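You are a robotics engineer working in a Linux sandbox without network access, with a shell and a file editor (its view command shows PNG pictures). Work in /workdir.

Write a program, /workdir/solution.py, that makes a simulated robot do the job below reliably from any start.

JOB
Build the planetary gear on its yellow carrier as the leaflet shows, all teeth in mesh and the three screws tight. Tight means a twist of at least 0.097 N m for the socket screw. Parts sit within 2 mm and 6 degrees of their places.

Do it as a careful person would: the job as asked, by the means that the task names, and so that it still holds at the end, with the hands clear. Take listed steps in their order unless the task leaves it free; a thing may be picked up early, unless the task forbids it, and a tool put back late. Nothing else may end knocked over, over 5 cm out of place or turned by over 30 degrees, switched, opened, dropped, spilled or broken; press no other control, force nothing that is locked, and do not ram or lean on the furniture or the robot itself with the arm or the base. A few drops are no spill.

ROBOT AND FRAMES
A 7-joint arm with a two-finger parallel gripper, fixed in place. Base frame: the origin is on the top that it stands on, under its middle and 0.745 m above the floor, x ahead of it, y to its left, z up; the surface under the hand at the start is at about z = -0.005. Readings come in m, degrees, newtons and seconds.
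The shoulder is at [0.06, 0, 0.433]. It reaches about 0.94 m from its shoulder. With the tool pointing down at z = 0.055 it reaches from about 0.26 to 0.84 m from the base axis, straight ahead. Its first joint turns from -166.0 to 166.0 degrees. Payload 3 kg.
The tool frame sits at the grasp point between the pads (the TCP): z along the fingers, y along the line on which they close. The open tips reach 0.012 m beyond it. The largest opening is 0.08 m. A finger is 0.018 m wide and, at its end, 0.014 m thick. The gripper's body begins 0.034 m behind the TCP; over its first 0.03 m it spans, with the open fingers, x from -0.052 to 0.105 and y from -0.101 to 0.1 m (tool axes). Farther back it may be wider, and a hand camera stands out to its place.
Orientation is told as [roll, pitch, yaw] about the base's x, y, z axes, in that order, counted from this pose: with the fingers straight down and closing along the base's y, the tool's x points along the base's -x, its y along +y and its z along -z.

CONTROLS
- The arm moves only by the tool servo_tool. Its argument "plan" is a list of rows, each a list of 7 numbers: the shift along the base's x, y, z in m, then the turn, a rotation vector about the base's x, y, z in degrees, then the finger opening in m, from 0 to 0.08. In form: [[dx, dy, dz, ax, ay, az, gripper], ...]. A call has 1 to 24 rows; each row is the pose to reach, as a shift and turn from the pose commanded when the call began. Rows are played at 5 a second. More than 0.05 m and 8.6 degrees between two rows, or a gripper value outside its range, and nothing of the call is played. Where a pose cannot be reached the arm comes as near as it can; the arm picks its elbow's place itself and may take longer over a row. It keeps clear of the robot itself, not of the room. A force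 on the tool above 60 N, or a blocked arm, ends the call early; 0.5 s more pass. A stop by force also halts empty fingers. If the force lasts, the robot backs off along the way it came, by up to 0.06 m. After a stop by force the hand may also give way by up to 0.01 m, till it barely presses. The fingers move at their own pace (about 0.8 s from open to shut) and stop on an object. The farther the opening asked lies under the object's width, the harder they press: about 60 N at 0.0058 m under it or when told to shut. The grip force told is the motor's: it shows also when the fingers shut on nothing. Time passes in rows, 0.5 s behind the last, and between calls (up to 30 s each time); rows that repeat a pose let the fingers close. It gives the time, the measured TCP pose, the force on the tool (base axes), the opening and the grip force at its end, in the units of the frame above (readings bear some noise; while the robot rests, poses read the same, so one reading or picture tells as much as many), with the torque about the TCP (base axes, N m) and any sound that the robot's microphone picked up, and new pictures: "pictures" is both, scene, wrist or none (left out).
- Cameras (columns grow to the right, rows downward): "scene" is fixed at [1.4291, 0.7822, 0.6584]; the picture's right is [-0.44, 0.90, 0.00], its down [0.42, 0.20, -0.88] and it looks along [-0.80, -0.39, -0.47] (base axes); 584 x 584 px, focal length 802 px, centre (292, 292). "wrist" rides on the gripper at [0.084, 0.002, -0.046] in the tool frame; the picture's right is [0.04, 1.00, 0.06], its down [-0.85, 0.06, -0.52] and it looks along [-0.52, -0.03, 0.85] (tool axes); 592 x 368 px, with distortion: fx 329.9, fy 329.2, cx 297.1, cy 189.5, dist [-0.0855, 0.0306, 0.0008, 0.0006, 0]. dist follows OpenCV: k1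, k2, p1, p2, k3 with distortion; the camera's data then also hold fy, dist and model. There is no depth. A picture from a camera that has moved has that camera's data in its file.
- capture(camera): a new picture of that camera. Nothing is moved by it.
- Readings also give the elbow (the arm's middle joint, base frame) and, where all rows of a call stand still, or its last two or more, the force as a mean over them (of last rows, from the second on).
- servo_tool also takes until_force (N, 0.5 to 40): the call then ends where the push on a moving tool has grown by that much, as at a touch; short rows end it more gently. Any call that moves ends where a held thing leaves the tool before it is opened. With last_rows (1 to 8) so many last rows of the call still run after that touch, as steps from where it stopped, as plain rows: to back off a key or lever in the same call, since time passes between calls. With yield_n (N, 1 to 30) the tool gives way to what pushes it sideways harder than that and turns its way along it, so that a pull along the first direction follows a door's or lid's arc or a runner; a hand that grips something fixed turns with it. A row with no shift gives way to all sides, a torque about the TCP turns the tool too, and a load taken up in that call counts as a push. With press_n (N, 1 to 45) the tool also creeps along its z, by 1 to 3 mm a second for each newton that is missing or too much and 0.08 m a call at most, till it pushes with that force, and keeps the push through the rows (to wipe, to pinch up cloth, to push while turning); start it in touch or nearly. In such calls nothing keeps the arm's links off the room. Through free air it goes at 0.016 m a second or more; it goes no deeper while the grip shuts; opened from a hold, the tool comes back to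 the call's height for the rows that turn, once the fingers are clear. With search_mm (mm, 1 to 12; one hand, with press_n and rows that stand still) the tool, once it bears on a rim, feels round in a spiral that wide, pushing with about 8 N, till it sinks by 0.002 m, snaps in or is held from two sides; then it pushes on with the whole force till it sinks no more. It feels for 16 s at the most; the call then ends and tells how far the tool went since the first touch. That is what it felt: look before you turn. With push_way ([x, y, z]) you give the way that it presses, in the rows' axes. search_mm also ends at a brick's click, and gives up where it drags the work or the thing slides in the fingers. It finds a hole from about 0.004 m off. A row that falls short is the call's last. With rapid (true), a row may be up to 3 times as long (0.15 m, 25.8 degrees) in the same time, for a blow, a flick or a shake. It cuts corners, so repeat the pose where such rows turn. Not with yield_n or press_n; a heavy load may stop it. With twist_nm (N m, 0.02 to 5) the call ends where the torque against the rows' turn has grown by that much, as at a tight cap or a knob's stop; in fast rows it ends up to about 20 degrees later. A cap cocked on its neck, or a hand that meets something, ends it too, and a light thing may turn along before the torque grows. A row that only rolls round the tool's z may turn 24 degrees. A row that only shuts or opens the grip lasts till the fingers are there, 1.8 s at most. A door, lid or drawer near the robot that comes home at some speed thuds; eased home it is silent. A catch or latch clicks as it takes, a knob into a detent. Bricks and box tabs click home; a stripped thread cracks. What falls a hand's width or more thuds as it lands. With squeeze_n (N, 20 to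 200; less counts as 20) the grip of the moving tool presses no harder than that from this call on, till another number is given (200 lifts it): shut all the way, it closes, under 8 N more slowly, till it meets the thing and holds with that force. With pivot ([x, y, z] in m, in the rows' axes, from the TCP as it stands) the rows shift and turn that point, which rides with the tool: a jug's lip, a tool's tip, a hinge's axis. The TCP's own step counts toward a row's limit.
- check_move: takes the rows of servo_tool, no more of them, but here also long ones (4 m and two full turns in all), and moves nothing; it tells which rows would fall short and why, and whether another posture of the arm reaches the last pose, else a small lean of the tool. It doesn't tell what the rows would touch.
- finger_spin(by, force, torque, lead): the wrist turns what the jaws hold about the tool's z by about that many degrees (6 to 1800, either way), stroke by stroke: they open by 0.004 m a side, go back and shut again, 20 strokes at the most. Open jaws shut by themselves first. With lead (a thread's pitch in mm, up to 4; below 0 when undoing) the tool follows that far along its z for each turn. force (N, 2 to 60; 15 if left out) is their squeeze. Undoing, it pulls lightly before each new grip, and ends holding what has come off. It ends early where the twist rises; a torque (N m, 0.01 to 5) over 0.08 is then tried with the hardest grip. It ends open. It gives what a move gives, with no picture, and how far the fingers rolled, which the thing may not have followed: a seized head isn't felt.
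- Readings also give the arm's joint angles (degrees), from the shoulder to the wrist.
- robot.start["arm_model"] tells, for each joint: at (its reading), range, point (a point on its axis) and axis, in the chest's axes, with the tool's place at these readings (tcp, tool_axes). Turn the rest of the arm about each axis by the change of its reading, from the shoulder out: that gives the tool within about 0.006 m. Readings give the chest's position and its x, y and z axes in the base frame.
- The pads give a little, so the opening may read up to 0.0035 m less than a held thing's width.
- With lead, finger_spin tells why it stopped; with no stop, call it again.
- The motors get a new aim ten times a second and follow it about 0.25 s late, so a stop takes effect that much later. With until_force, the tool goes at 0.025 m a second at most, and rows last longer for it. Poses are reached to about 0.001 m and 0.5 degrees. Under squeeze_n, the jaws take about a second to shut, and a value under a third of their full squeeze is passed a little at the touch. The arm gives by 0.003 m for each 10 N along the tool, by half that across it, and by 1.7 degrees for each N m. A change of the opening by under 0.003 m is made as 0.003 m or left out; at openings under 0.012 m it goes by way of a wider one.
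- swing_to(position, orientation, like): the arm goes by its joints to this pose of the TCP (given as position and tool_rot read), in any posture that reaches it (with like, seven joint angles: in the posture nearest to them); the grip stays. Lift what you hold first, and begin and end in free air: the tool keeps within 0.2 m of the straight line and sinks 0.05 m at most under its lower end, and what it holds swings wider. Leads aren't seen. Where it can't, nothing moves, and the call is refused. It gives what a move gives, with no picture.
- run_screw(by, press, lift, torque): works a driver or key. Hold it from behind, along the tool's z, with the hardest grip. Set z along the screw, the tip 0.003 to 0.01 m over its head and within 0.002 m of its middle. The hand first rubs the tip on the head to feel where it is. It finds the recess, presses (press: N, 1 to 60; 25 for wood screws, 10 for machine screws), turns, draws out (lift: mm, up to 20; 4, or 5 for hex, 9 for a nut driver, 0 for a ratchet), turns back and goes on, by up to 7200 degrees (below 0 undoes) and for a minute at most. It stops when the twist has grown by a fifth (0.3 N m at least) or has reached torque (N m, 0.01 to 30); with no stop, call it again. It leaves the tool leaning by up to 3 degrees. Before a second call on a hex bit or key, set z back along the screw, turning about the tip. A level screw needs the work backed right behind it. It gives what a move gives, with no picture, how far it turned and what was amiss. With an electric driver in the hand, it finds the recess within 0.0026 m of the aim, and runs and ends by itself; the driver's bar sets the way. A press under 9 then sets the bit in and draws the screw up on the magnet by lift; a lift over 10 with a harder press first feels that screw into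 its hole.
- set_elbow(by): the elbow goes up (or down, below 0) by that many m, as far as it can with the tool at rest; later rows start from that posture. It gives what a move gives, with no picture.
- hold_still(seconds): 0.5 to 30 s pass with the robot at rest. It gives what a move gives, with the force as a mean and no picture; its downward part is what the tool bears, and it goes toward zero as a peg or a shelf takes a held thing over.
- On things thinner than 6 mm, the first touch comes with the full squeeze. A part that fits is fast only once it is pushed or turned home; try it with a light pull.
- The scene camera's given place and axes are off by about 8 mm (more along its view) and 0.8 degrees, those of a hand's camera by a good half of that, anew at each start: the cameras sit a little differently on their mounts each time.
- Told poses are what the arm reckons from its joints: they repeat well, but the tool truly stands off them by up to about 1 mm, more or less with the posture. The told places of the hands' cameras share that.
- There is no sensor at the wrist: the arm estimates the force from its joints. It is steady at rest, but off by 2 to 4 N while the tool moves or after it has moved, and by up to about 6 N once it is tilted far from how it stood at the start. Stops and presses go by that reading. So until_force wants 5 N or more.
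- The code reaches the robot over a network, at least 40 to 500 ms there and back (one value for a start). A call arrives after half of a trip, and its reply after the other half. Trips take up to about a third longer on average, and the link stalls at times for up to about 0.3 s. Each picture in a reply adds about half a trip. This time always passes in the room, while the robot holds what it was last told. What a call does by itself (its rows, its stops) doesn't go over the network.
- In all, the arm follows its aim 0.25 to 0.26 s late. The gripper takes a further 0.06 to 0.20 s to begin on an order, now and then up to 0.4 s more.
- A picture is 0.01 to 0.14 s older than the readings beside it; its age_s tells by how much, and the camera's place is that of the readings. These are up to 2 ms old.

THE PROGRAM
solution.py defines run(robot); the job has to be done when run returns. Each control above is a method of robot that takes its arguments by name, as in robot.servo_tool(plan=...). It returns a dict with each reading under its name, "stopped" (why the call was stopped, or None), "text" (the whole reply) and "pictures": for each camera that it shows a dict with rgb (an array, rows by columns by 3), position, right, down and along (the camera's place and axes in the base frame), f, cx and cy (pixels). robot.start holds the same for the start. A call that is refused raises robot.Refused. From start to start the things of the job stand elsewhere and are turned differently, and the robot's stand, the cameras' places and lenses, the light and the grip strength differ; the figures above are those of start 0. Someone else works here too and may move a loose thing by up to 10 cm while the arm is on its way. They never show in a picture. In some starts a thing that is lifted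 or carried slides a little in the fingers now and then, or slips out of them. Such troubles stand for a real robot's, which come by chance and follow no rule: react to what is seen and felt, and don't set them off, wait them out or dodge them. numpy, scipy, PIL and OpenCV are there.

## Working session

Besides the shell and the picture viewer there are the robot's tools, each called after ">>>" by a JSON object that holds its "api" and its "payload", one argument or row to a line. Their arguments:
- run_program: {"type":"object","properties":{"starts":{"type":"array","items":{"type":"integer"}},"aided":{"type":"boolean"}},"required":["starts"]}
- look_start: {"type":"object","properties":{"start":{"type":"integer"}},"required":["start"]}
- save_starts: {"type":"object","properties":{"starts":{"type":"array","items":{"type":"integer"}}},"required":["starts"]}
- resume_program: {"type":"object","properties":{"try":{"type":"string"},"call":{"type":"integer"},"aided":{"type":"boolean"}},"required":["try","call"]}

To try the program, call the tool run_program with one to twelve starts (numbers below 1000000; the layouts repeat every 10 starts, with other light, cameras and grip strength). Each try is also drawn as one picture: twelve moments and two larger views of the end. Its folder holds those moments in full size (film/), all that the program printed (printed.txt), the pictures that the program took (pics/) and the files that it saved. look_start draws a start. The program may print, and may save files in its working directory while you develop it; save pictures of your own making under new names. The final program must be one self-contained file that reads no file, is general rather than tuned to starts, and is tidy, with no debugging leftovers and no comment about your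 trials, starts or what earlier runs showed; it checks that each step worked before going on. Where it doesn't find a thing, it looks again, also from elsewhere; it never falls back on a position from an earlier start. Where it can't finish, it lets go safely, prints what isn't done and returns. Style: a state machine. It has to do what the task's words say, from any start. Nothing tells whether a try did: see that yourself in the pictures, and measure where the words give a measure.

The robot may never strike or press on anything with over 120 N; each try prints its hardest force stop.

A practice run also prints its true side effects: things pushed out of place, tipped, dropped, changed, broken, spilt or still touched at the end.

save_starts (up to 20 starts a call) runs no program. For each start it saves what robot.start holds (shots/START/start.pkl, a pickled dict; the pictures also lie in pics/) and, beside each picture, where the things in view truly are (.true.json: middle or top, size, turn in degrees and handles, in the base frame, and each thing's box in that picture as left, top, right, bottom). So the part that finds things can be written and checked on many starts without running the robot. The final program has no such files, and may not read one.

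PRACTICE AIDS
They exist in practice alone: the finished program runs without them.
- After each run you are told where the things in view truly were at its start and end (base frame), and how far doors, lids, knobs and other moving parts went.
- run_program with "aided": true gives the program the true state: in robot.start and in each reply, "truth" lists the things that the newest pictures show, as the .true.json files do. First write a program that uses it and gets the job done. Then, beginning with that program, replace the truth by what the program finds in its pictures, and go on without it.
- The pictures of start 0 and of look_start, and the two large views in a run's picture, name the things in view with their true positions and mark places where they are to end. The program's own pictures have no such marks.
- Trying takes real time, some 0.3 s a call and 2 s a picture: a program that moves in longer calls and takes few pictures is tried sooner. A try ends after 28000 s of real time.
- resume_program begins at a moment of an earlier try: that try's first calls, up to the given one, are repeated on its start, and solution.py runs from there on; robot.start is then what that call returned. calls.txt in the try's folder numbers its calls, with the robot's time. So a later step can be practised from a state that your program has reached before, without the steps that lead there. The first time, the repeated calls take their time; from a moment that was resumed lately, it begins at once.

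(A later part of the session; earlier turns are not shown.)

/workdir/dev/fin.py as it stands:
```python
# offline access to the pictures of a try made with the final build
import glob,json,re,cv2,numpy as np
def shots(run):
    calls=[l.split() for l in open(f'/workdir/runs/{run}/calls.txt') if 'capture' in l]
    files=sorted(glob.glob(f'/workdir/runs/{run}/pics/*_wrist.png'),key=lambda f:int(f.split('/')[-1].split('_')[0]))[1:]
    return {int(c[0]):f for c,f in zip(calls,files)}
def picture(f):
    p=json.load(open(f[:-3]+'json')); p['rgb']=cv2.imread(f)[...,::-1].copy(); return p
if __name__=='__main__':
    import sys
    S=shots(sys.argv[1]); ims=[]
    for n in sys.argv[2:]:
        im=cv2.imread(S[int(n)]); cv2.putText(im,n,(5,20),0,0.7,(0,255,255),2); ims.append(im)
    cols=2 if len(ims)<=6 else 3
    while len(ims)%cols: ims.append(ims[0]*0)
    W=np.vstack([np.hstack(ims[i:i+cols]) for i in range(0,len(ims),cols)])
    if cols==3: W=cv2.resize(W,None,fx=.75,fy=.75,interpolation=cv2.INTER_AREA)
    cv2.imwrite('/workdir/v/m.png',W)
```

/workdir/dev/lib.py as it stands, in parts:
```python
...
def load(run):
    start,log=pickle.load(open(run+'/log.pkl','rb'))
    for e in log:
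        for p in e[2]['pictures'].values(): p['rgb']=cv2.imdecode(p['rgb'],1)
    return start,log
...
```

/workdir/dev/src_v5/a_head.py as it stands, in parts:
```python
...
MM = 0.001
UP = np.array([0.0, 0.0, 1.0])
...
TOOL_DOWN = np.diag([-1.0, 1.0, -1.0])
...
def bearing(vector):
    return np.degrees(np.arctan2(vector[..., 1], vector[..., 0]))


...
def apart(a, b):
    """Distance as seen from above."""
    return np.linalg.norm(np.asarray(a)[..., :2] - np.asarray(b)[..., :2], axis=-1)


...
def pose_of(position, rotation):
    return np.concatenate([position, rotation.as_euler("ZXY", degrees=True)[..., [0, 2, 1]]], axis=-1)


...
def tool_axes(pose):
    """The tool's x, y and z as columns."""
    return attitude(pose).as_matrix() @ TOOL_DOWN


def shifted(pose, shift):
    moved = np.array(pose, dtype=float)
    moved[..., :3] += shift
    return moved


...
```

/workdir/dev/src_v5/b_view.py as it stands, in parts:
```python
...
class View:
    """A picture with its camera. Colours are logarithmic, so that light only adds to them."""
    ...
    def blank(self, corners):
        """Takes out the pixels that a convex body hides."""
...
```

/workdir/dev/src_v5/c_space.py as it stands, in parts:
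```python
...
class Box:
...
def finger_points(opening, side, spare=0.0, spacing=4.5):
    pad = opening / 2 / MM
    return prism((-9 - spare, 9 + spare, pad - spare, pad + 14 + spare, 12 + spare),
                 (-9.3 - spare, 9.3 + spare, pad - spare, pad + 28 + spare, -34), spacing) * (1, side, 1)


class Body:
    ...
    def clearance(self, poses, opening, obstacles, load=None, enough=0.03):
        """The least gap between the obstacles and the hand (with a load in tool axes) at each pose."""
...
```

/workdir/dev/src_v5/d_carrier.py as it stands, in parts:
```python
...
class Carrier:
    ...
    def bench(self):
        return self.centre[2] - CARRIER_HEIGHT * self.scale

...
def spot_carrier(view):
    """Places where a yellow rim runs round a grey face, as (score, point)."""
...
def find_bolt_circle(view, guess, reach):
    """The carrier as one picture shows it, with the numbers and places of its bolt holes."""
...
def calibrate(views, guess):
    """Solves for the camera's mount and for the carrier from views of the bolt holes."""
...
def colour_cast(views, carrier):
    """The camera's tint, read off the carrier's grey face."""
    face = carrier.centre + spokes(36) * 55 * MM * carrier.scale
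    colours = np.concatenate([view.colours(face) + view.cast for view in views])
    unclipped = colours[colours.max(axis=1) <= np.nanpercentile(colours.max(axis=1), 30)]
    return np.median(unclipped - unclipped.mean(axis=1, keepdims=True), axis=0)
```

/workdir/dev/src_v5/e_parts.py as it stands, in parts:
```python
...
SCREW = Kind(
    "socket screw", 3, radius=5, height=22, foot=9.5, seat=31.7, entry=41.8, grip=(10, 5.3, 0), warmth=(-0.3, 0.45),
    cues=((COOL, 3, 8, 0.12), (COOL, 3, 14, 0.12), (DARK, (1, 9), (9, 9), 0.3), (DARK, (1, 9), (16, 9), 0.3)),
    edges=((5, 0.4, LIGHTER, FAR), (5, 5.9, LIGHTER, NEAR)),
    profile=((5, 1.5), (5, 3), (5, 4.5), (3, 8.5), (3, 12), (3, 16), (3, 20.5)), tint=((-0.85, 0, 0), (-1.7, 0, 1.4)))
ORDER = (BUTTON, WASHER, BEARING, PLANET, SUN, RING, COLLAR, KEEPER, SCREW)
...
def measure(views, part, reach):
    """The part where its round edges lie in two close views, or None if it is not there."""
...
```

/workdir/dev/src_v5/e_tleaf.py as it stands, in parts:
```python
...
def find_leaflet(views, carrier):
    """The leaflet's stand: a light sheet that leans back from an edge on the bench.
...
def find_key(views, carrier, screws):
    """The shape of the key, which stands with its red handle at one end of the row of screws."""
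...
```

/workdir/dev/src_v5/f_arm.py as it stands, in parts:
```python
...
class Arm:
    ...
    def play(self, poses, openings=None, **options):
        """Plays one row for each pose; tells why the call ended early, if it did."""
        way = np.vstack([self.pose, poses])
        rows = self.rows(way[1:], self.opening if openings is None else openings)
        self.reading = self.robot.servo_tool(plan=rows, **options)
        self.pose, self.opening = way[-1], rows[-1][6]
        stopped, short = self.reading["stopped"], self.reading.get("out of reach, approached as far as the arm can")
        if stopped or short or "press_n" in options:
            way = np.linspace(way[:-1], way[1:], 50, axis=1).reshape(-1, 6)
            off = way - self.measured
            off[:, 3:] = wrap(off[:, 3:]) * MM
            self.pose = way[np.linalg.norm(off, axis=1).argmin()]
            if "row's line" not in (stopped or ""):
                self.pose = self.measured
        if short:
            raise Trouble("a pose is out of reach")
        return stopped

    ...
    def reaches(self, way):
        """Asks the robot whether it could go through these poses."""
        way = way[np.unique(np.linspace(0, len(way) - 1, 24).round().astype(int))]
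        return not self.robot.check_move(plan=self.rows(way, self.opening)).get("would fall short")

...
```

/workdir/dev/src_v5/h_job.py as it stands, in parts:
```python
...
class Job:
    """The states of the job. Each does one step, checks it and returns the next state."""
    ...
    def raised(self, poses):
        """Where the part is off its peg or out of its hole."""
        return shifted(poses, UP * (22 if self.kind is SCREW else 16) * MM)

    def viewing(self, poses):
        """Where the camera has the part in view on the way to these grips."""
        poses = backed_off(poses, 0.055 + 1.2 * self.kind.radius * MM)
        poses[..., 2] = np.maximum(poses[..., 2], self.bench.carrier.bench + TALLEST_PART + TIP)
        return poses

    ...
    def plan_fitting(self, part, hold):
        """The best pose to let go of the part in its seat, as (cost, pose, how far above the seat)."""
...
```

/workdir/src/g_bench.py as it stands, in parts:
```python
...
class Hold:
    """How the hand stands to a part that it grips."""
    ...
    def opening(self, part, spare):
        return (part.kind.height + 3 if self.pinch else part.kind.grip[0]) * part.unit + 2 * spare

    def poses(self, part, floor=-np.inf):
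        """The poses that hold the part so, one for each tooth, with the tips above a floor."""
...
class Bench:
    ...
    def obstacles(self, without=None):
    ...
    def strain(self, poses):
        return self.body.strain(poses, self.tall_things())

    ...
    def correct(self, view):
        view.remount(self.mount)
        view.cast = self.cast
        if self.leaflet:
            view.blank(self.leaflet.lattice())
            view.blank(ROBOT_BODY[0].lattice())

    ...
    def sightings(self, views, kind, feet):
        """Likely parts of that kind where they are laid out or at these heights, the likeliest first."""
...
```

```bash
cd /workdir && cat src/b_view.py | sed -n 1,90p; cat src/c_space.py src/e_tleaf.py
```

```text
# ---------------------------------------------------------------------------- pictures

class View:
    """A picture with its camera. Colours are logarithmic, so that light only adds to them."""

    def __init__(self, picture):
        self.told_place = np.array(picture["position"], dtype=float)
        axes = np.array([picture["right"], picture["down"], picture["along"]]).T
        self.told_axes = Rotation.from_matrix(axes).as_matrix()
        self.place, self.axes = self.told_place, self.told_axes
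        self.focal = np.array([picture["f"], picture.get("fy", picture["f"])])
        self.middle = np.array([picture["cx"], picture["cy"]]) - 0.5
        self.dist = np.array(picture.get("dist", np.zeros(5)), dtype=float)
        smooth = cv2.GaussianBlur(np.asarray(picture["rgb"], dtype=np.float32), (0, 0), 0.6)
        self.image = np.log(smooth + 12)
        self.cast = np.zeros(3, dtype=np.float32)

    def remount(self, mount):
        """Corrects the told camera by a shift and a turn in its own axes."""
        self.place = self.told_place + self.told_axes @ mount[:3]
        self.axes = self.told_axes @ Rotation.from_rotvec(mount[3:]).as_matrix()

    def blank(self, corners):
        """Takes out the pixels that a convex body hides."""
        pixels = self.pixels(corners, limit=9.0)
        pixels = pixels[pixels[:, 0] > -9000]
        if len(pixels) > 2:
            mask = np.zeros(self.image.shape[:2], np.uint8)
            cv2.fillConvexPoly(mask, cv2.convexHull(pixels.astype(np.int32)), 1)
            self.image[mask > 0] = np.nan

    def _distort(self, x, y):
        k1, k2, p1, p2, k3 = self.dist
        r2 = x * x + y * y
        gain = 1 + r2 * (k1 + r2 * (k2 + r2 * k3)) + 2 * (p1 * y + p2 * x)
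        return x * gain + p2 * r2, y * gain + p1 * r2

    def pixels(self, points, limit=2.5):
        """Where rows of points show in the picture; far outside it for those beyond the lens's model."""
        local = self.axes.T @ points.T - (self.place @ self.axes)[:, None]
        x, y = local[:2] / np.maximum(local[2], 1e-4)
        pixels = self._distort(x, y) * self.focal[:, None] + self.middle[:, None]
        return np.column_stack(np.where(x * x + y * y > limit, -1e4, pixels))

    def to_height(self, points, height):
        """Slides points along their lines of sight to another height."""
        sight = points - self.place
        return self.place + sight * (height - self.place[2]) / sight[..., 2:]

    def colours(self, points):
        """The colour seen at each point; NaN where it is out of view."""
        flat = points.reshape(-1, 3)
        seen = np.empty(flat.shape, np.float32)
        for first in range(0, len(flat), BATCH):
            pixels = self.pixels(flat[first:first + BATCH]).astype(np.float32)[None]
            seen[first:first + BATCH] = cv2.remap(self.image, pixels, None, cv2.INTER_LINEAR, borderValue=(np.nan,) * 3)
        return (seen - self.cast).reshape(points.shape)

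    def grain(self, point):
        """The size of a pixel at that point."""
        return np.linalg.norm(point - self.place) / self.focal[0]


class Plan:
    """A picture redrawn from above, on the level plane through a point."""

    def __init__(self, view, centre, reach, step):
        ticks = np.arange(-reach, reach + step / 2, step)
        self.points = np.stack(np.broadcast_arrays(centre[0] + ticks, centre[1] + ticks[:, None], centre[2]), axis=-1)
        self.colours = view.colours(self.points)
        self.step = step

    def around(self, layer, radius, count):
        """For every cell, the layer's values at so many places on a circle round it."""
        layer = np.ascontiguousarray(layer, dtype=np.float32)
        flags = cv2.INTER_LINEAR | cv2.WARP_INVERSE_MAP
        return np.array([cv2.warpAffine(layer, np.array([[1, 0, x], [0, 1, y]]), layer.shape,
                                        flags=flags, borderValue=np.nan)
                         for x, y, _ in spokes(count) * radius / self.step])

    def peaks(self, score, least, spacing, most):
        """The best local maxima of a score, as (value, point)."""
        score = np.nan_to_num(score, nan=-9.0)
        tops = ndimage.maximum_filter(score, 2 * int(spacing / self.step) + 1)
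        chosen = (score == tops) & (score > least)
        order = np.argsort(-score[chosen])[:most]
        return list(zip(score[chosen][order], self.points[chosen][order]))



# ---------------------------------------------------------------------------- room to move

@dataclass
class Post:
    """An upright cylinder or tube that reaches down to the bench."""
    top: np.ndarray
    radius: float
    bore: float = -1.0

    def distance(self, points):
        out = np.hypot(points[..., 0] - self.top[0], points[..., 1] - self.top[1])
        side = np.maximum(out - self.radius, self.bore - out)
        over = points[..., 2] - self.top[2]
        return np.hypot(np.maximum(side, 0), np.maximum(over, 0)) + np.minimum(np.maximum(side, over), 0)


@dataclass
class Box:
    centre: np.ndarray
    half: tuple
    axes: np.ndarray = field(default_factory=lambda: np.eye(3))

    def distance(self, points):
        out = np.abs((points - self.centre) @ self.axes) - self.half
        return np.linalg.norm(np.maximum(out, 0), axis=-1) + np.minimum(out.max(axis=-1), 0)

    def lattice(self):
        ticks = np.array(np.meshgrid(*[np.linspace(-1, 1, 11)] * 3)).reshape(3, -1).T
        return self.centre + ticks * self.half @ self.axes.T


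ROBOT_BODY = [
    Box(np.array([-0.01, 0.045, 0.088]), (0.16, 0.175, 0.015)),
    Post(np.array([0.0, 0.0, 0.08]), 0.125),
    Post(np.array([*SHOULDER, 0.125]), 0.074),
    Post(np.array([*SHOULDER, 0.5]), 0.062),
    Box(np.array([*SHOULDER, 0.42]), (0.085, 0.085, 0.09)),
]


def prism(low, high, spacing):
    """Points on the skin of a body between two rectangles (x from, x to, y from, y to, z)."""
    low, high = np.array(low), np.array(high)
    sizes = (low[1] - low[0], low[3] - low[2], high[4] - low[4])
    u, v, w = np.meshgrid(*(np.linspace(0, 1, int(abs(size) / spacing) + 2) for size in sizes))
    skin = (u % 1 == 0) | (v % 1 == 0) | (w == 0)
    u, v, cut = u[skin], v[skin], low + w[skin][:, None] * (high - low)
    return np.column_stack([cut[:, 0] + u * (cut[:, 1] - cut[:, 0]),
                            cut[:, 2] + v * (cut[:, 3] - cut[:, 2]), cut[:, 4]]) * MM


def finger_points(opening, side, spare=0.0, spacing=4.5):
    pad = opening / 2 / MM
    return prism((-9 - spare, 9 + spare, pad - spare, pad + 14 + spare, 12 + spare),
                 (-9.3 - spare, 9.3 + spare, pad - spare, pad + 28 + spare, -34), spacing) * (1, side, 1)


class Body:
    """The arm's kinematics and the hand's shape."""

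    def __init__(self, start):
        model = start["arm_model"]
        chest, axes = np.array(start["chest position"]), np.array(start["chest axes"])
        self.rest = np.radians(model["at"])
        self.limits = np.radians(model["range"])
        self.joint_points = np.array(model["point"]) @ axes + chest
        self.joint_axes = np.array(model["axis"]) @ axes
        self.tcp = np.array(start["position"])
        self.tool = tool_axes(told_pose(start))
        camera = View(start["pictures"]["wrist"])
        self.lens = (camera.place - self.tcp) @ self.tool
        self.lens_axes = self.tool.T @ camera.axes
        self.field = 0.95 * camera.middle / camera.focal
        housing = prism((-16, 16, -16, 16, 4), (-16, 16, -16, 16, -30), 8) @ self.lens_axes.T + self.lens
        self.hand = np.concatenate([
            prism((-21, 21, -102, 102, -34), (-32, 32, -103, 103, -110), 9),
            prism((-52, -20, -18, 18, -46), (-52, -20, -18, 18, -90), 9),
            prism((-48, 48, -90, 60, -110), (-52, 52, -60, 60, -250), 25),
            np.linspace((0.03, 0, -0.095), housing.mean(axis=0), 8), housing])

    def forward(self, joints):
        """Joint points, joint axes, TCP and tool axes for rows of joint angles."""
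        turn, shift = np.tile(np.eye(3), (len(joints), 1, 1)), np.zeros((len(joints), 3))
        points, axes = [], []
        for point, axis, angle in zip(self.joint_points, self.joint_axes, (joints - self.rest).T):
            points.append(turn @ point + shift)
            axes.append(turn @ axis)
            turn = turn @ Rotation.from_rotvec(angle[:, None] * axis).as_matrix()
            shift = points[-1] - turn @ point
        return np.stack(points, axis=1), np.stack(axes, axis=1), turn @ self.tcp + shift, turn @ self.tool

    def poses(self, joints):
        """The tool's poses for rows of joint angles in degrees."""
        _, _, tcp, tool = self.forward(np.radians(joints))
        return pose_of(tcp, Rotation.from_matrix(tool @ TOOL_DOWN))

    def elbow_lean(self, joints):
        """How far the elbow stands beside the upright plane through shoulder and wrist."""
        points = self.forward(np.radians([joints]))[0][0]
        return abs((points[3, :2] - SHOULDER) @ heading(bearing(points[5, :2] - SHOULDER) + 90)[:2])

    def solve(self, poses):
        """Joint angles (degrees) with the elbow up for rows of poses, and which of them are reached."""
        azimuth = bearing(poses[:, :2] - SHOULDER)
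        joints = np.tile([0.0, 25, 0, 120, 0, 35, 0], (len(poses), 1))
        joints[:, 0], joints[:, 6] = azimuth, azimuth - poses[:, 3]
        joints, wanted = np.radians(joints), tool_axes(poses)
        low, high = self.limits[:, 0] + 0.03, self.limits[:, 1] - 0.03
        low[3] = np.radians(33)
        ease = np.array([1, 1, 0.5, 1, 1, 1, 1])
        for _ in range(25):
            points, axes, tcp, tool = self.forward(joints)
            twist = Rotation.from_matrix(wanted @ tool.transpose(0, 2, 1)).as_rotvec()
            miss = np.hstack([poses[:, :3] - tcp, 0.3 * twist])
            slopes = np.concatenate([np.cross(axes, tcp[:, None] - points), 0.3 * axes], axis=2) * ease[:, None]
            pull = np.linalg.solve(slopes.transpose(0, 2, 1) @ slopes + 2e-4 * np.eye(6), miss[..., None])
            change = (slopes @ pull)[..., 0] * ease
            change /= np.maximum(1, np.abs(change).max(axis=1, keepdims=True) / 0.35)
            joints = np.clip(joints + change, low, high)
        return np.degrees(joints), np.linalg.norm(miss, axis=1) < 0.5 * MM

    def strain(self, poses, obstacles):
        """How awkward each pose is for the arm; infinite if it is out of reach or a link would touch."""
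        joints, reached = self.solve(poses)
        points = self.forward(np.radians(joints))[0]
        forearm = np.linspace(points[:, 3], points[:, 5], 6, axis=1)
        for obstacle in obstacles:
            reached &= obstacle.distance(forearm).min(axis=1) > 0.055
        limits = np.degrees(self.limits)
        margin = np.minimum(joints - limits[:, 0], limits[:, 1] - joints)
        cost = (np.maximum(0, 1 - margin / 20) ** 2).sum(axis=1) + (joints[:, 2] / 60) ** 2
        cost += np.maximum(0, (55 - joints[:, 3]) / 20) ** 2 + (joints[:, 4] / 120) ** 2
        return np.where(reached, cost, np.inf)

    def clearance(self, poses, opening, obstacles, load=None, enough=0.03):
        """The least gap between the obstacles and the hand (with a load in tool axes) at each pose."""
        groups = [(finger_points(opening, 1), 0), (finger_points(opening, -1), 0), (self.hand, 2 * MM)]
        if load is not None:
            groups.append((load, 0))
        axes = tool_axes(poses).transpose(0, 2, 1)
        gaps = np.full(len(poses), enough)
        for skin, spare in groups:
            for patch in np.array_split(skin, len(skin) // 150 + 1):
                middle = patch.mean(axis=0)
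                size = np.linalg.norm(patch - middle, axis=1).max() + spare
                middles = middle @ axes + poses[:, :3]
                for obstacle in obstacles:
                    near = np.flatnonzero((obstacle.distance(middles) - size < gaps) & (gaps > -2 * MM))
                    if len(near):
                        points = patch @ axes[near] + poses[near, None, :3]
                        gaps[near] = np.minimum(gaps[near], obstacle.distance(points).min(axis=1) - spare)
        return gaps

    def sees(self, points, poses):
        """Whether all the points are in the picture, above the fingers, at each pose."""
        local = ((points - poses[:, None, :3]) @ tool_axes(poses) - self.lens) @ self.lens_axes
        place = local[..., :2] / local[..., 2:] / self.field
        return np.all((np.abs(place).max(axis=-1) < 1) & (place[..., 1] < 0.65), axis=1)

    def with_lens_at(self, place, poses):
        """The poses shifted so that the hand's camera is at that place."""
        return shifted(poses, place - poses[..., :3] - tool_axes(poses) @ self.lens)

    def aimed_at(self, point, distance, poses):
        """The poses shifted so that the point lies in the middle of the picture."""
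        return self.with_lens_at(point - tool_axes(poses) @ self.lens_axes[:, 2] * distance, poses)


def poses_at(point, yaws, pitches):
    """All these attitudes at one point, with the yaw in the range of the wrist."""
    middle = bearing(point[:2] - SHOULDER) + 45
    return np.array([[*point, middle + wrap(yaw - middle), pitch, 0.0] for pitch in pitches for yaw in yaws])


def carried(pose, point, goal):
    """The poses, at every yaw, that bring a point which rides with the tool to a goal."""
    yaws = poses_at(goal, range(0, 360, 6), [0])[:, 3]
    return turned(shifted(pose, goal - point), yaws - pose[3], goal)


def line(start, goal):
    return np.linspace(start, goal, int(np.linalg.norm(goal[:3] - start[:3]) / 0.015) + 2)


def arc(start, goal, height):
    """Poses from one to another: up to a height, round the robot's column, and down."""
    ends = np.array([start, goal])
    count = int(max(apart(start, goal) / 0.015, np.abs(goal[3:] - start[3:]).max() / 8)) + 2
    level = np.linspace(start, goal, count)
    radii = np.linspace(*apart(ends, SHOULDER), count)
    level[:, :2] = SHOULDER + heading(np.linspace(*bearing(ends[:, :2] - SHOULDER), count))[:, :2] * radii[:, None]
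    level[:, 2] = np.maximum(level[:, 2], height)
    return np.vstack([line(start, level[0]), level[1:], line(level[-1], goal)])


# ---------------------------------------------------------------------------- what stands in the way

def find_leaflet(views, carrier):
    """The leaflet's stand: a light sheet that leans back from an edge on the bench.

    A guess is the middle of that edge (x, y), its bearing and the sheet's size.
    """
    # Places on the outline, the way into the sheet there, and whether an edge belongs there.
    outline = np.array([(u, 0, 0, 1, 1) for u in np.linspace(-0.47, 0.47, 11)]
                       + [(side / 2, v, -side, 0, 1) for side in (-1, 1) for v in (0.08, 0.2, 0.35, 0.5)]
                       + [(side * u, 0, 0, 1, -1) for side in (-1, 1) for u in (0.53, 0.56, 0.6)])

    def axes_of(guesses):
        back, slope = heading(guesses[:, 2] + 90), np.radians(LEAFLET_SLOPE)
        return np.stack([heading(guesses[:, 2]), back * np.cos(slope) + UP * np.sin(slope)], axis=1)

    def fitness(guesses, margin):
        feet = np.insert(guesses[:, :2], 2, carrier.bench, axis=1)[:, None]
        rim = outline[:, :2] * LEAFLET_SIZE[:2] * guesses[:, 3, None, None]
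        inside, outside = (feet + (rim + outline[:, 2:4] * way) @ axes_of(guesses) for way in (margin, -margin))
        total, count = 0, 0.2
        for view in views:
            sheet, beside = view.colours(inside), view.colours(outside)
            light = np.clip((sheet - beside)[..., 2] / 0.45, 0, 1) * (np.ptp(sheet, axis=-1) < 0.3)
            total, count = total + np.nan_to_num(light), count + np.isfinite(light)
        return total / count @ outline[:, 4] / (outline[:, 4] > 0).sum()

    ticks = np.arange(-0.5, 0.5, 0.02)
    guesses = np.array([(*(carrier.centre[:2] + (x, y)), np.degrees(np.arctan2(y, x)) + turn, size)
                        for x in ticks for y in ticks if 0.1 < np.hypot(x, y) < 0.5
                        for turn in range(-150, -29, 5) for size in (0.95, 1.1)])
    steps = np.array(np.meshgrid(*[(0, -1, 1)] * 4)).reshape(4, -1).T * (0.5, 0.5, 200, 2.5)
    for margin in np.array([14, 11, 9, 7, 6, 5, 4, 4]) * MM:
        score = np.concatenate([fitness(batch, margin) for batch in np.array_split(guesses, len(guesses) // 4000 + 1)])
        best = guesses[np.argsort(-score)[:8]]
        slid = [(*(best[0, :2] + heading(best[0, 2])[:2] * shift), best[0, 2], size)
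                for shift in np.arange(-0.08, 0.08, 0.004) for size in np.arange(0.8, 1.3, 0.02)]
        guesses = np.vstack([*(best[:, None] + steps * margin), slid])
    if score.max() < 0.4:
        return None
    across, upward = axes_of(best)[0]
    axes = np.column_stack([across, upward, np.cross(upward, across)])
    half = LEAFLET_SIZE * best[0, 3] / 2
    return Box(np.append(best[0, :2], carrier.bench) + axes @ (half * (0, 1, 1)), half + 4 * MM, axes)


def find_key(views, carrier, screws):
    """The shape of the key, which stands with its red handle at one end of the row of screws."""
    unit = carrier.scale * MM
    middle = np.append(np.mean(screws, axis=0)[:2], carrier.bench)
    row = bearing(np.linalg.svd(screws[:, :2] - middle[:2])[2][0])
    axes = np.column_stack([heading(row), heading(row + 90), UP])

    def redness(handle):
        bar = handle + np.linspace(-0.7, 0.7, 9)[:, None] * axes[:, 1] * KEY_HANDLE[1] * unit
        return np.nanmedian([view.colours(bar) @ (1, -1, 0) for view in views] + [np.zeros(9)])

    handle = max((middle + axes @ (side * KEY_OFFSET, 0, KEY_HEIGHT) * unit for side in (1, -1)), key=redness)
    return [Post(handle, 10 * unit), Box(handle, np.array(KEY_HANDLE) * unit + 3 * MM, axes)]
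```

```bash
cd /workdir && cat > dev/off.py <<'EOF'
# rebuilds a Job from the pictures of a final-build try
from lib import *
import fin
def rebuild(run):
    n=run.split('start')[1]; start=pickle.load(open(f'/workdir/shots/{n}/start.pkl','rb'))
    class R: Refused=Exception
    R.start=start
    j=Job(R()); b=j.bench; S=fin.shots(run); K=sorted(S)
    def pose(k):
        v=View(fin.picture(S[k])); T=v.axes@j.body.lens_axes.T
        return pose_of(v.place-T@j.body.lens,Rotation.from_matrix(T@TOOL_DOWN))
    def view(k,width=.08):
        v=View(fin.picture(S[k])); b.correct(v); p=pose(k)
        for side in (1,-1): v.blank(finger_points(width,side,1.5)@tool_axes(p).T+p[:3])
        return v
    f=f'/workdir/runs/{run}/cal.pkl'
    if not os.path.exists(f):
        v=view(K[0])
        b.carrier=next(x for x in (find_bolt_circle(v,Carrier(c),.03) for _,c in spot_carrier(v)) if x)[0]
        vs=[view(k) for k in K[7:15]]
        b.mount,b.carrier=calibrate(vs,b.carrier); b.cast=colour_cast(vs,b.carrier)
        L=find_leaflet([view(k) for k in K[:7]],b.carrier); c=b.carrier
        pickle.dump((b.mount,(c.centre,c.turn,c.scale),b.cast,(L.centre,L.half,L.axes)),open(f,'wb'))
    b.mount,c,b.cast,L=pickle.load(open(f,'rb')); b.carrier=Carrier(*c); b.leaflet=Box(*L)
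    return j,K,view,pose
EOF
cat > dev/o1.py <<'EOF'
from off import *
for run in sys.argv[1:]:
    j,K,view,pose=rebuild(run); print(run,j.bench.carrier,j.bench.leaflet.centre,j.bench.leaflet.half)
    print(' '.join('%d(%.2f,%.2f,%.2f|%.0f,%.0f)'%(k,*pose(k)[:5]) for k in K[-75:] if pose(k)[2]<0.15))
EOF
cd dev; time python3 o1.py 060_start103 060_start108 060_start109 060_start102 2>&1 | cut -c1-900; for s in 103 109; do awk '$1>850' ../runs/060_start$s/calls.txt | sed 's/ s / /;s/servo_tool/S/;s/check_move/c/' | awk '{printf "%s", ($3=="capture")? " ["$1"@"$2"] ":substr($3,1,2)}' | cut -c1-1700; echo; done
```

```text
060_start103 Carrier(centre=array([0.5215, 0.0734, 0.0142]), turn=-49.53642554397348, scale=0.9307393209492326) [0.3641 0.4525 0.1032] [0.228  0.172  0.0824]
1006(0.85,0.20,0.05|-156,50) 1009(0.84,0.15,0.08|-156,50) 1044(0.85,0.20,0.05|-156,50) 1047(0.84,0.15,0.08|-156,50) 1082(0.85,0.20,0.05|-156,50) 1085(0.84,0.15,0.08|-156,50) 1120(0.85,0.20,0.05|-156,50) 1123(0.84,0.15,0.08|-156,50) 1159(0.85,0.20,0.05|-156,50) 1162(0.84,0.15,0.08|-156,50) 1196(0.85,0.20,0.05|-156,50) 1199(0.84,0.15,0.08|-156,50) 1234(0.85,0.20,0.05|-156,50) 1237(0.84,0.15,0.08|-156,50) 1272(0.85,0.20,0.05|-156,50) 1275(0.84,0.15,0.08|-156,50)
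060_start108 Carrier(centre=array([0.4748, 0.0994, 0.0112]), turn=19.91233420508125, scale=0.9623887378163248) [0.2539 0.4224 0.0931] [0.2145 0.1619 0.0777]
810(0.39,0.25,0.12|-0,12) 843(0.32,0.18,0.12|-45,24) 846(0.40,0.22,0.12|-45,24) 889(0.38,0.22,0.12|-75,12) 923(0.38,0.17,0.07|-30,32) 926(0.42,0.22,0.11|-30,32) 982(0.40,0.25,0.12|180,-12) 1016(0.42,0.28,0.08|120,0) 1019(0.37,0.25,0.12|120,0) 1052(0.40,0.30,0.08|150,0) 1055(0.37,0.25,0.12|150,0)
060_start109 Carrier(centre=array([0.4234, 0.3915, 0.0163]), turn=-32.50215028396423, scale=0.9348160370089323) [0.1273 0.609  0.0985] [0.214  0.1615 0.0775]
1059(0.60,0.58,0.06|-84,50) 1062(0.64,0.55,0.08|-84,50) 1092(0.60,0.58,0.06|-84,50) 1095(0.64,0.55,0.08|-84,50) 1125(0.60,0.58,0.06|-84,50) 1128(0.64,0.55,0.08|-84,50) 1158(0.60,0.58,0.06|-84,50) 1161(0.64,0.55,0.08|-84,50) 1208(0.60,0.58,0.06|-84,50) 1211(0.64,0.55,0.08|-84,50) 1241(0.60,0.58,0.06|-84,50) 1244(0.64,0.55,0.08|-84,50) 1274(0.60,0.58,0.06|-84,50) 1277(0.64,0.55,0.08|-84,50) 1307(0.60,0.58,0.06|-84,50) 1310(0.64,0.55,0.08|-84,50)
060_start102 Carrier(centre=array([0.3068, 0.4307, 0.0114]), turn=-29.425788545868592, scale=1.0345245435978847) [-0.0295  0.4993  0.0863] [0.203  0.1533 0.0737]
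797(0.22,0.06,0.07|-30,50) 800(0.26,0.09,0.10|-30,50) 845(0.28,0.10,0.09|15,32) 848(0.24,0.13,0.11|15,32) 893(0.27,0.11,0.10|15,24) 896(0.23,0.13,0.12|15,24) 942(0.26,0.14,0.07|-30,50) 945(0.26,0.09,0.10|-30,50) 990(0.28,0.10,0.09|15,32) 993(0.24,0.13,0.11|15,32)
cS [853@1471.2] ScSSSSSSSSSSSSSSSSSSSSSSSSSSSSSSSSS [889@1618.9] S [891@1622.5] S [893@1626.1] S [895@1629.8] S [897@1633.7] S [899@1637.4] S [901@1641.2] S [903@1644.9] S [905@1648.8] S [907@1652.9] S [909@1656.7] S [911@1660.3] S [913@1664.3] S [915@1668.5] SSSSS [921@1678.2] cSScSswcS [930@1693.9] cS [933@1695.8] cSScS [939@1705.2] secS [943@1710.8] cS [946@1713.7] cS [949@1716.7] cS [952@1720.2] secS [956@1724.3] cS [959@1727.5] cS [962@1737.4] cSswcS [968@1754.8] cS [971@1756.7] cSScS [977@1766.0] secS [981@1771.6] cS [984@1774.6] cS [987@1777.5] cS [990@1781.1] secS [994@1785.2] cS [997@1788.4] cS [1000@1798.7] cSswcS [1006@1816.9] cS [1009@1818.8] cSScS [1015@1828.3] secS [1019@1833.8] cS [1022@1836.8] cS [1025@1839.8] cS [1028@1843.3] secS [1032@1847.4] cS [1035@1850.5] cS [1038@1861.7] cSswcS [1044@1880.5] cS [1047@1882.4] cSScS [1053@1891.9] secS [1057@1897.2] cS [1060@1900.2] cS [1063@1903.1] cS [1066@1906.7] secS [1070@1911.3] cS [1073@1914.5] cS [1076@1925.8] cSswcS [1082@1944.9] cS [1085@1946.8] cSScS [1091@1956.2] secS [1095@1961.8] cS [1098@1964.8] cS [1101@1967.8] cS [1104@1971.3] secS [1108@1975.4] cS [1111@1978.6] cS [1114@1989.8] cSswcS [1120@2008.6] cS [1123@2010.6] cSScS [1129@2020.0] secS [1133@2025.4] cS [1136@2028.4] cS [1139@2031.3] cS [1142@2034.9] secS [1146@2039.2] cS [1149@2042.3] cS [1152@2053.1] cSswswcS [1159@2075.8] cS [1162@2077.7] cSScS [1168@2087.1] secS [1172@2092.8] cS [1175@2095.8] cS [1178@2098.7] cS [1181@2102.3] cS [1184@2105.2] cS [1187@2108.4] cS [1190@2119.2] cSswcS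 [1196@2137.5] cS [1199@2139.4] cSScS [1205@2148.8] secS [1209@2154.4] cS [1212@2157.4] cS [1215@2160.4] cS [1218@2164.0] secS [1222@2168.1] cS [1225@2171.2] cS [12

S [852@1633.2] SSSSS [858@1644.4] SSSSS [864@1654.2] cSScccccccccccccccSswcS [887@1676.8] cS [890@1679.1] ScSSSSScccccccccccccccSswcS [917@1711.4] cS [920@1714.1] cSSSSSScS [930@1731.3] ScSSSSSSSSSSSSSSSSSSSSSSSSSSSSSSS [964@1868.4] S [966@1872.2] S [968@1876.7] S [970@1880.7] S [972@1885.0] S [974@1889.2] S [976@1893.4] S [978@1897.5] S [980@1901.7] S [982@1905.8] S [984@1909.8] S [986@1913.8] S [988@1918.2] SSSSS [994@1928.1] cSScSS [1001@1941.0] cS [1004@1943.5] ScSSSSScS [1014@1964.4] cScS [1019@1968.8] cS [1022@1971.8] cScSSSScSScS [1035@1997.2] cS [1038@2000.8] cS [1041@2004.2] cS [1044@2007.7] cS [1047@2011.1] cS [1050@2014.7] cS [1053@2018.1] cS [1056@2031.0] cS [1059@2045.1] cS [1062@2047.5] cSScS [1068@2056.7] cS [1071@2060.2] cS [1074@2063.7] cS [1077@2067.2] cS [1080@2070.7] cS [1083@2074.1] cS [1086@2077.6] cS [1089@2089.3] cS [1092@2102.6] cS [1095@2105.0] cSScS [1101@2113.9] cS [1104@2117.4] cS [1107@2121.1] cS [1110@2124.5] cS [1113@2128.0] cS [1116@2131.5] cS [1119@2134.9] cS [1122@2146.6] cS [1125@2160.5] cS [1128@2162.9] cSScS [1134@2171.9] cS [1137@2175.4] cS [1140@2178.9] cS [1143@2182.4] cS [1146@2185.8] cS [1149@2189.3] cS [1152@2192.9] cS [1155@2204.9] cS [1158@2218.5] cS [1161@2221.0] ScSSSSScS [1171@2242.1] cScSSSScSScS [1184@2267.3] cS [1187@2270.8] cS [1190@2274.2] cS [1193@2277.7] cS [1196@2281.1] cS [1199@2284.6] cS [1202@2288.0] cS [1205@2300.1] cS [1208@2313.8] cS [1211@2316.3] cSScS [1217@2325.3] cS [1220@2329.0] cS [1223@2332.4] cS [1226@2335.9] cS [1229@2339.4] cS [1232@2342.8] cS [1235@2346.3] cS [1238@2358.2] cS [1241@2371.9] cS [1244@2374.3] cSScS [1250@2383.2] cS [1253@2386.7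] cS [1256@2390.2] cS [1259@2393.7] cS [1262@2397.1] cS [12

real	0m26.435s
user	0m26.009s
sys	0m0.364s
```

View /workdir/runs/060_start103/film.png

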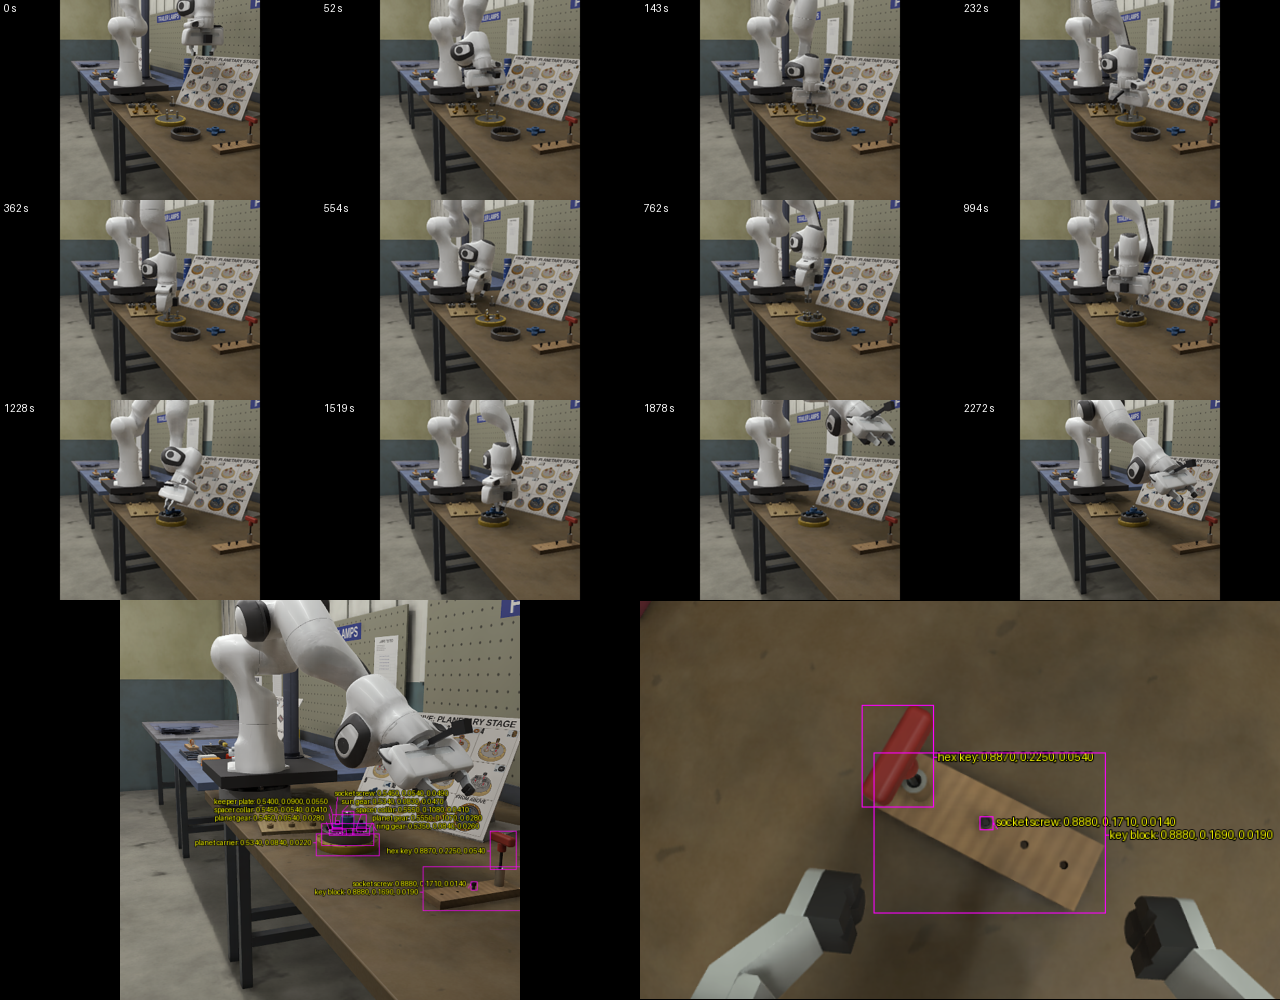

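```bash
cd /workdir/dev && cat > o2.py <<'EOF'
from off import *
for run,a in (('060_start103',(1006,1009)),('060_start109',(1059,1062))):
    j,K,view,pose=rebuild(run); b=j.bench
    views=[view(k) for k in K[:7]+K[15:27]]
    sc=b.sightings(views,SCREW,())[:3]; tops=np.array([p.top for p in sc]); print(tops)
    b.key=find_key(views,b.carrier,tops); print(b.key[0],bearing(b.key[1].axes[:,0]),b.carrier.bench)
    part=min(sc,key=lambda p:apart(p.top,b.key[0].top))
    f=measure([view(k) for k in a],part,7*MM); part.top=f.top
    b.loose=[part]; b.fitted=[(k,n) for k in ORDER for n in range(k.count)][:-1]; j.kind,j.number=SCREW,2
    pickle.dump((part.top,[(b.key[0].top,b.key[0].radius),(b.key[1].centre,b.key[1].half,b.key[1].axes)]),open(f'../runs/{run}/scr.pkl','wb'))
    obs=b.obstacles(without=part)
    for pitch in (32,38,44,47,50,53,56,60,65):
        h=Hold(pitch,0); poses=h.poses(part,b.carrier.bench+.8*MM); op=h.opening(part,3.5*MM)
        stands=(shifted(poses,UP*2*MM),j.raised(poses),j.viewing(poses))
        g=np.array([j.body.clearance(s,op,obs) for s in stands]); st=np.maximum(b.strain(poses),b.strain(stands[2]))
        gm=np.where(np.isfinite(st),g.min(0),-1); i=np.argsort(-gm)[:3]
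        each=[round(j.body.clearance(stands[0][i[:1]],op,[o])[0]/MM,1) for o in obs[5:9]]
        print(pitch,[(round(poses[k,3]),(g[:,k]/MM).round(1).tolist()) for k in i],each,'fit',round(j.plan_fitting(part,h)[0],1))
    if '109' in run: print(' '.join('%d(%.2f,%.2f,%.2f|%.0f,%.0f)'%(k,*pose(k)[:5]) for k in K if 990<k<1040 or 1155<k<1190))
EOF
python3 o2.py; python3 fin.py 060_start109 1004 1014 1019 1022
```

```text
[[0.8877 0.1709 0.0256]
 [0.8877 0.1396 0.0256]
 [0.889  0.1071 0.0256]]
Post(top=array([0.8865, 0.2248, 0.098 ]), radius=0.009307393209492327, bore=-1.0) 91.13063696509364 -0.004390804478065438
measure socket screw [0.8892 0.1711 0.0242] moved [ 1.4592  0.1937 -1.3914] alike 1.0 support 0.69 0.0 1.0
32 [(192, [-2.3, -2.3, 16.0]), (186, [-6.8, -4.1, 13.6]), (180, [-7.3, -5.9, 9.5])] [-2.3, -12.0, 30.0, 25.4] fit 0.3
38 [(186, [-2.4, -2.4, 16.7]), (180, [-6.8, -4.3, 13.2]), (174, [-6.9, -5.8, 8.1])] [-2.4, -11.0, 30.0, 25.3] fit 0.3
44 [(204, [4.1, -2.3, 30.0]), (180, [-2.4, -2.4, 16.5]), (174, [-6.3, -5.1, 11.4])] [18.8, 4.1, 30.0, 25.3] fit 0.3
47 [(204, [6.4, 0.3, 30.0]), (174, [-4.5, -4.5, 12.9]), (198, [3.5, -4.9, 30.0])] [19.5, 6.4, 30.0, 25.3] fit 0.4
50 [(204, [9.2, 2.0, 30.0]), (174, [-2.2, -2.2, 14.3]), (198, [5.6, -2.3, 30.0])] [19.8, 9.2, 30.0, 25.3] fit 0.4
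53 [(198, [8.2, -0.8, 30.0]), (192, [5.4, -5.1, 30.0]), (186, [1.2, -7.9, 25.9])] [19.8, 8.2, 30.0, 23.8] fit 0.5
56 [(156, [-9.2, -9.2, 2.9]), (0, [5.0, -6.8, 25.6]), (12, [-2.3, -12.6, 15.9])] [-9.2, -9.1, 30.0, 20.0] fit 0.7
60 [(0, [10.0, -5.2, 27.0]), (6, [5.5, -5.2, 22.2]), (12, [2.3, -9.2, 17.4])] [16.8, 10.0, 30.0, 15.0] fit 2.0
65 [(0, [8.7, -1.1, 29.1]), (6, [8.7, -2.8, 24.0]), (12, [8.2, -4.8, 18.8])] [19.2, 14.6, 30.0, 8.7] fit 1.9
[[0.6359 0.6027 0.0276]
 [0.6609 0.5852 0.0276]
 [0.6872 0.5665 0.0276]]
Post(top=array([0.5911, 0.6345, 0.1004]), radius=0.009348160370089323, bore=-1.0) -35.27494308383713 -0.002433168415793864
measure socket screw [0.6375 0.6043 0.0266] moved [ 1.5395  1.6208 -0.9882] alike 1.0 support 0.72 0.0 1.0
32 [(222, [-7.0, -7.0, 2.3]), (228, [-7.6, -7.6, 6.5]), (240, [-8.0, -4.1, 13.4])] [-7.0, -10.1, 30.0, 25.9] fit 0.3
38 [(240, [-3.0, -3.0, 16.5]), (222, [-6.9, -6.4, 3.7]), (186, [-7.4, -7.4, -6.8])] [-3.0, -12.2, 30.0, 25.8] fit 0.4
44 [(192, [-2.2, -2.2, -2.5]), (234, [-3.1, -3.1, 17.8]), (222, [-6.8, -6.4, 7.2])] [-2.2, -11.1, 30.0, 25.8] fit 0.4
47 [(192, [-3.7, -3.7, -3.0]), (228, [-5.6, -5.6, 14.1]), (222, [-7.0, -5.8, 8.6])] [-3.7, -10.6, 30.0, 25.8] fit 0.5
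50 [(228, [-3.1, -3.1, 15.4]), (192, [-4.9, -4.9, -2.3]), (186, [-2.0, -2.0, -6.0])] [-3.1, -7.8, 30.0, 25.7] fit 0.5
53 [(-84, [22.6, 21.1, 30.0]), (198, [-2.5, -2.5, -4.4]), (222, [-5.0, -5.0, 11.4])] [22.6, 25.0, 30.0, 24.3] fit 0.6
56 [(-84, [20.5, 23.2, 30.0]), (222, [-2.8, -2.8, 12.7]), (186, [-4.8, -4.8, -3.1])] [23.2, 27.9, 30.0, 20.5] fit 0.8
60 [(180, [-3.2, -3.2, -5.1]), (186, [-6.3, -6.3, -2.2]), (192, [-6.3, -6.3, -3.0])] [-3.2, -7.9, 30.0, 15.5] fit 1.6
65 [(180, [-4.9, -4.9, -2.6]), (186, [-7.7, -7.7, -2.6]), (0, [9.2, 29.2, 30.0])] [-4.9, -2.8, 25.8, 9.2] fit 1.6
994(0.43,0.42,0.07|73,-0) 1001(0.60,0.58,0.06|-84,50) 1004(0.64,0.55,0.08|-84,50) 1014(0.45,0.36,0.16|-30,40) 1019(0.45,0.35,0.24|-30,40) 1022(0.45,0.36,0.16|-30,40) 1035(0.45,0.35,0.24|-30,40) 1038(0.50,0.64,0.34|-45,40) 1158(0.60,0.58,0.06|-84,50) 1161(0.64,0.55,0.08|-84,50) 1171(0.45,0.36,0.16|-30,40) 1184(0.45,0.35,0.24|-30,40) 1187(0.50,0.64,0.34|-45,40)
```

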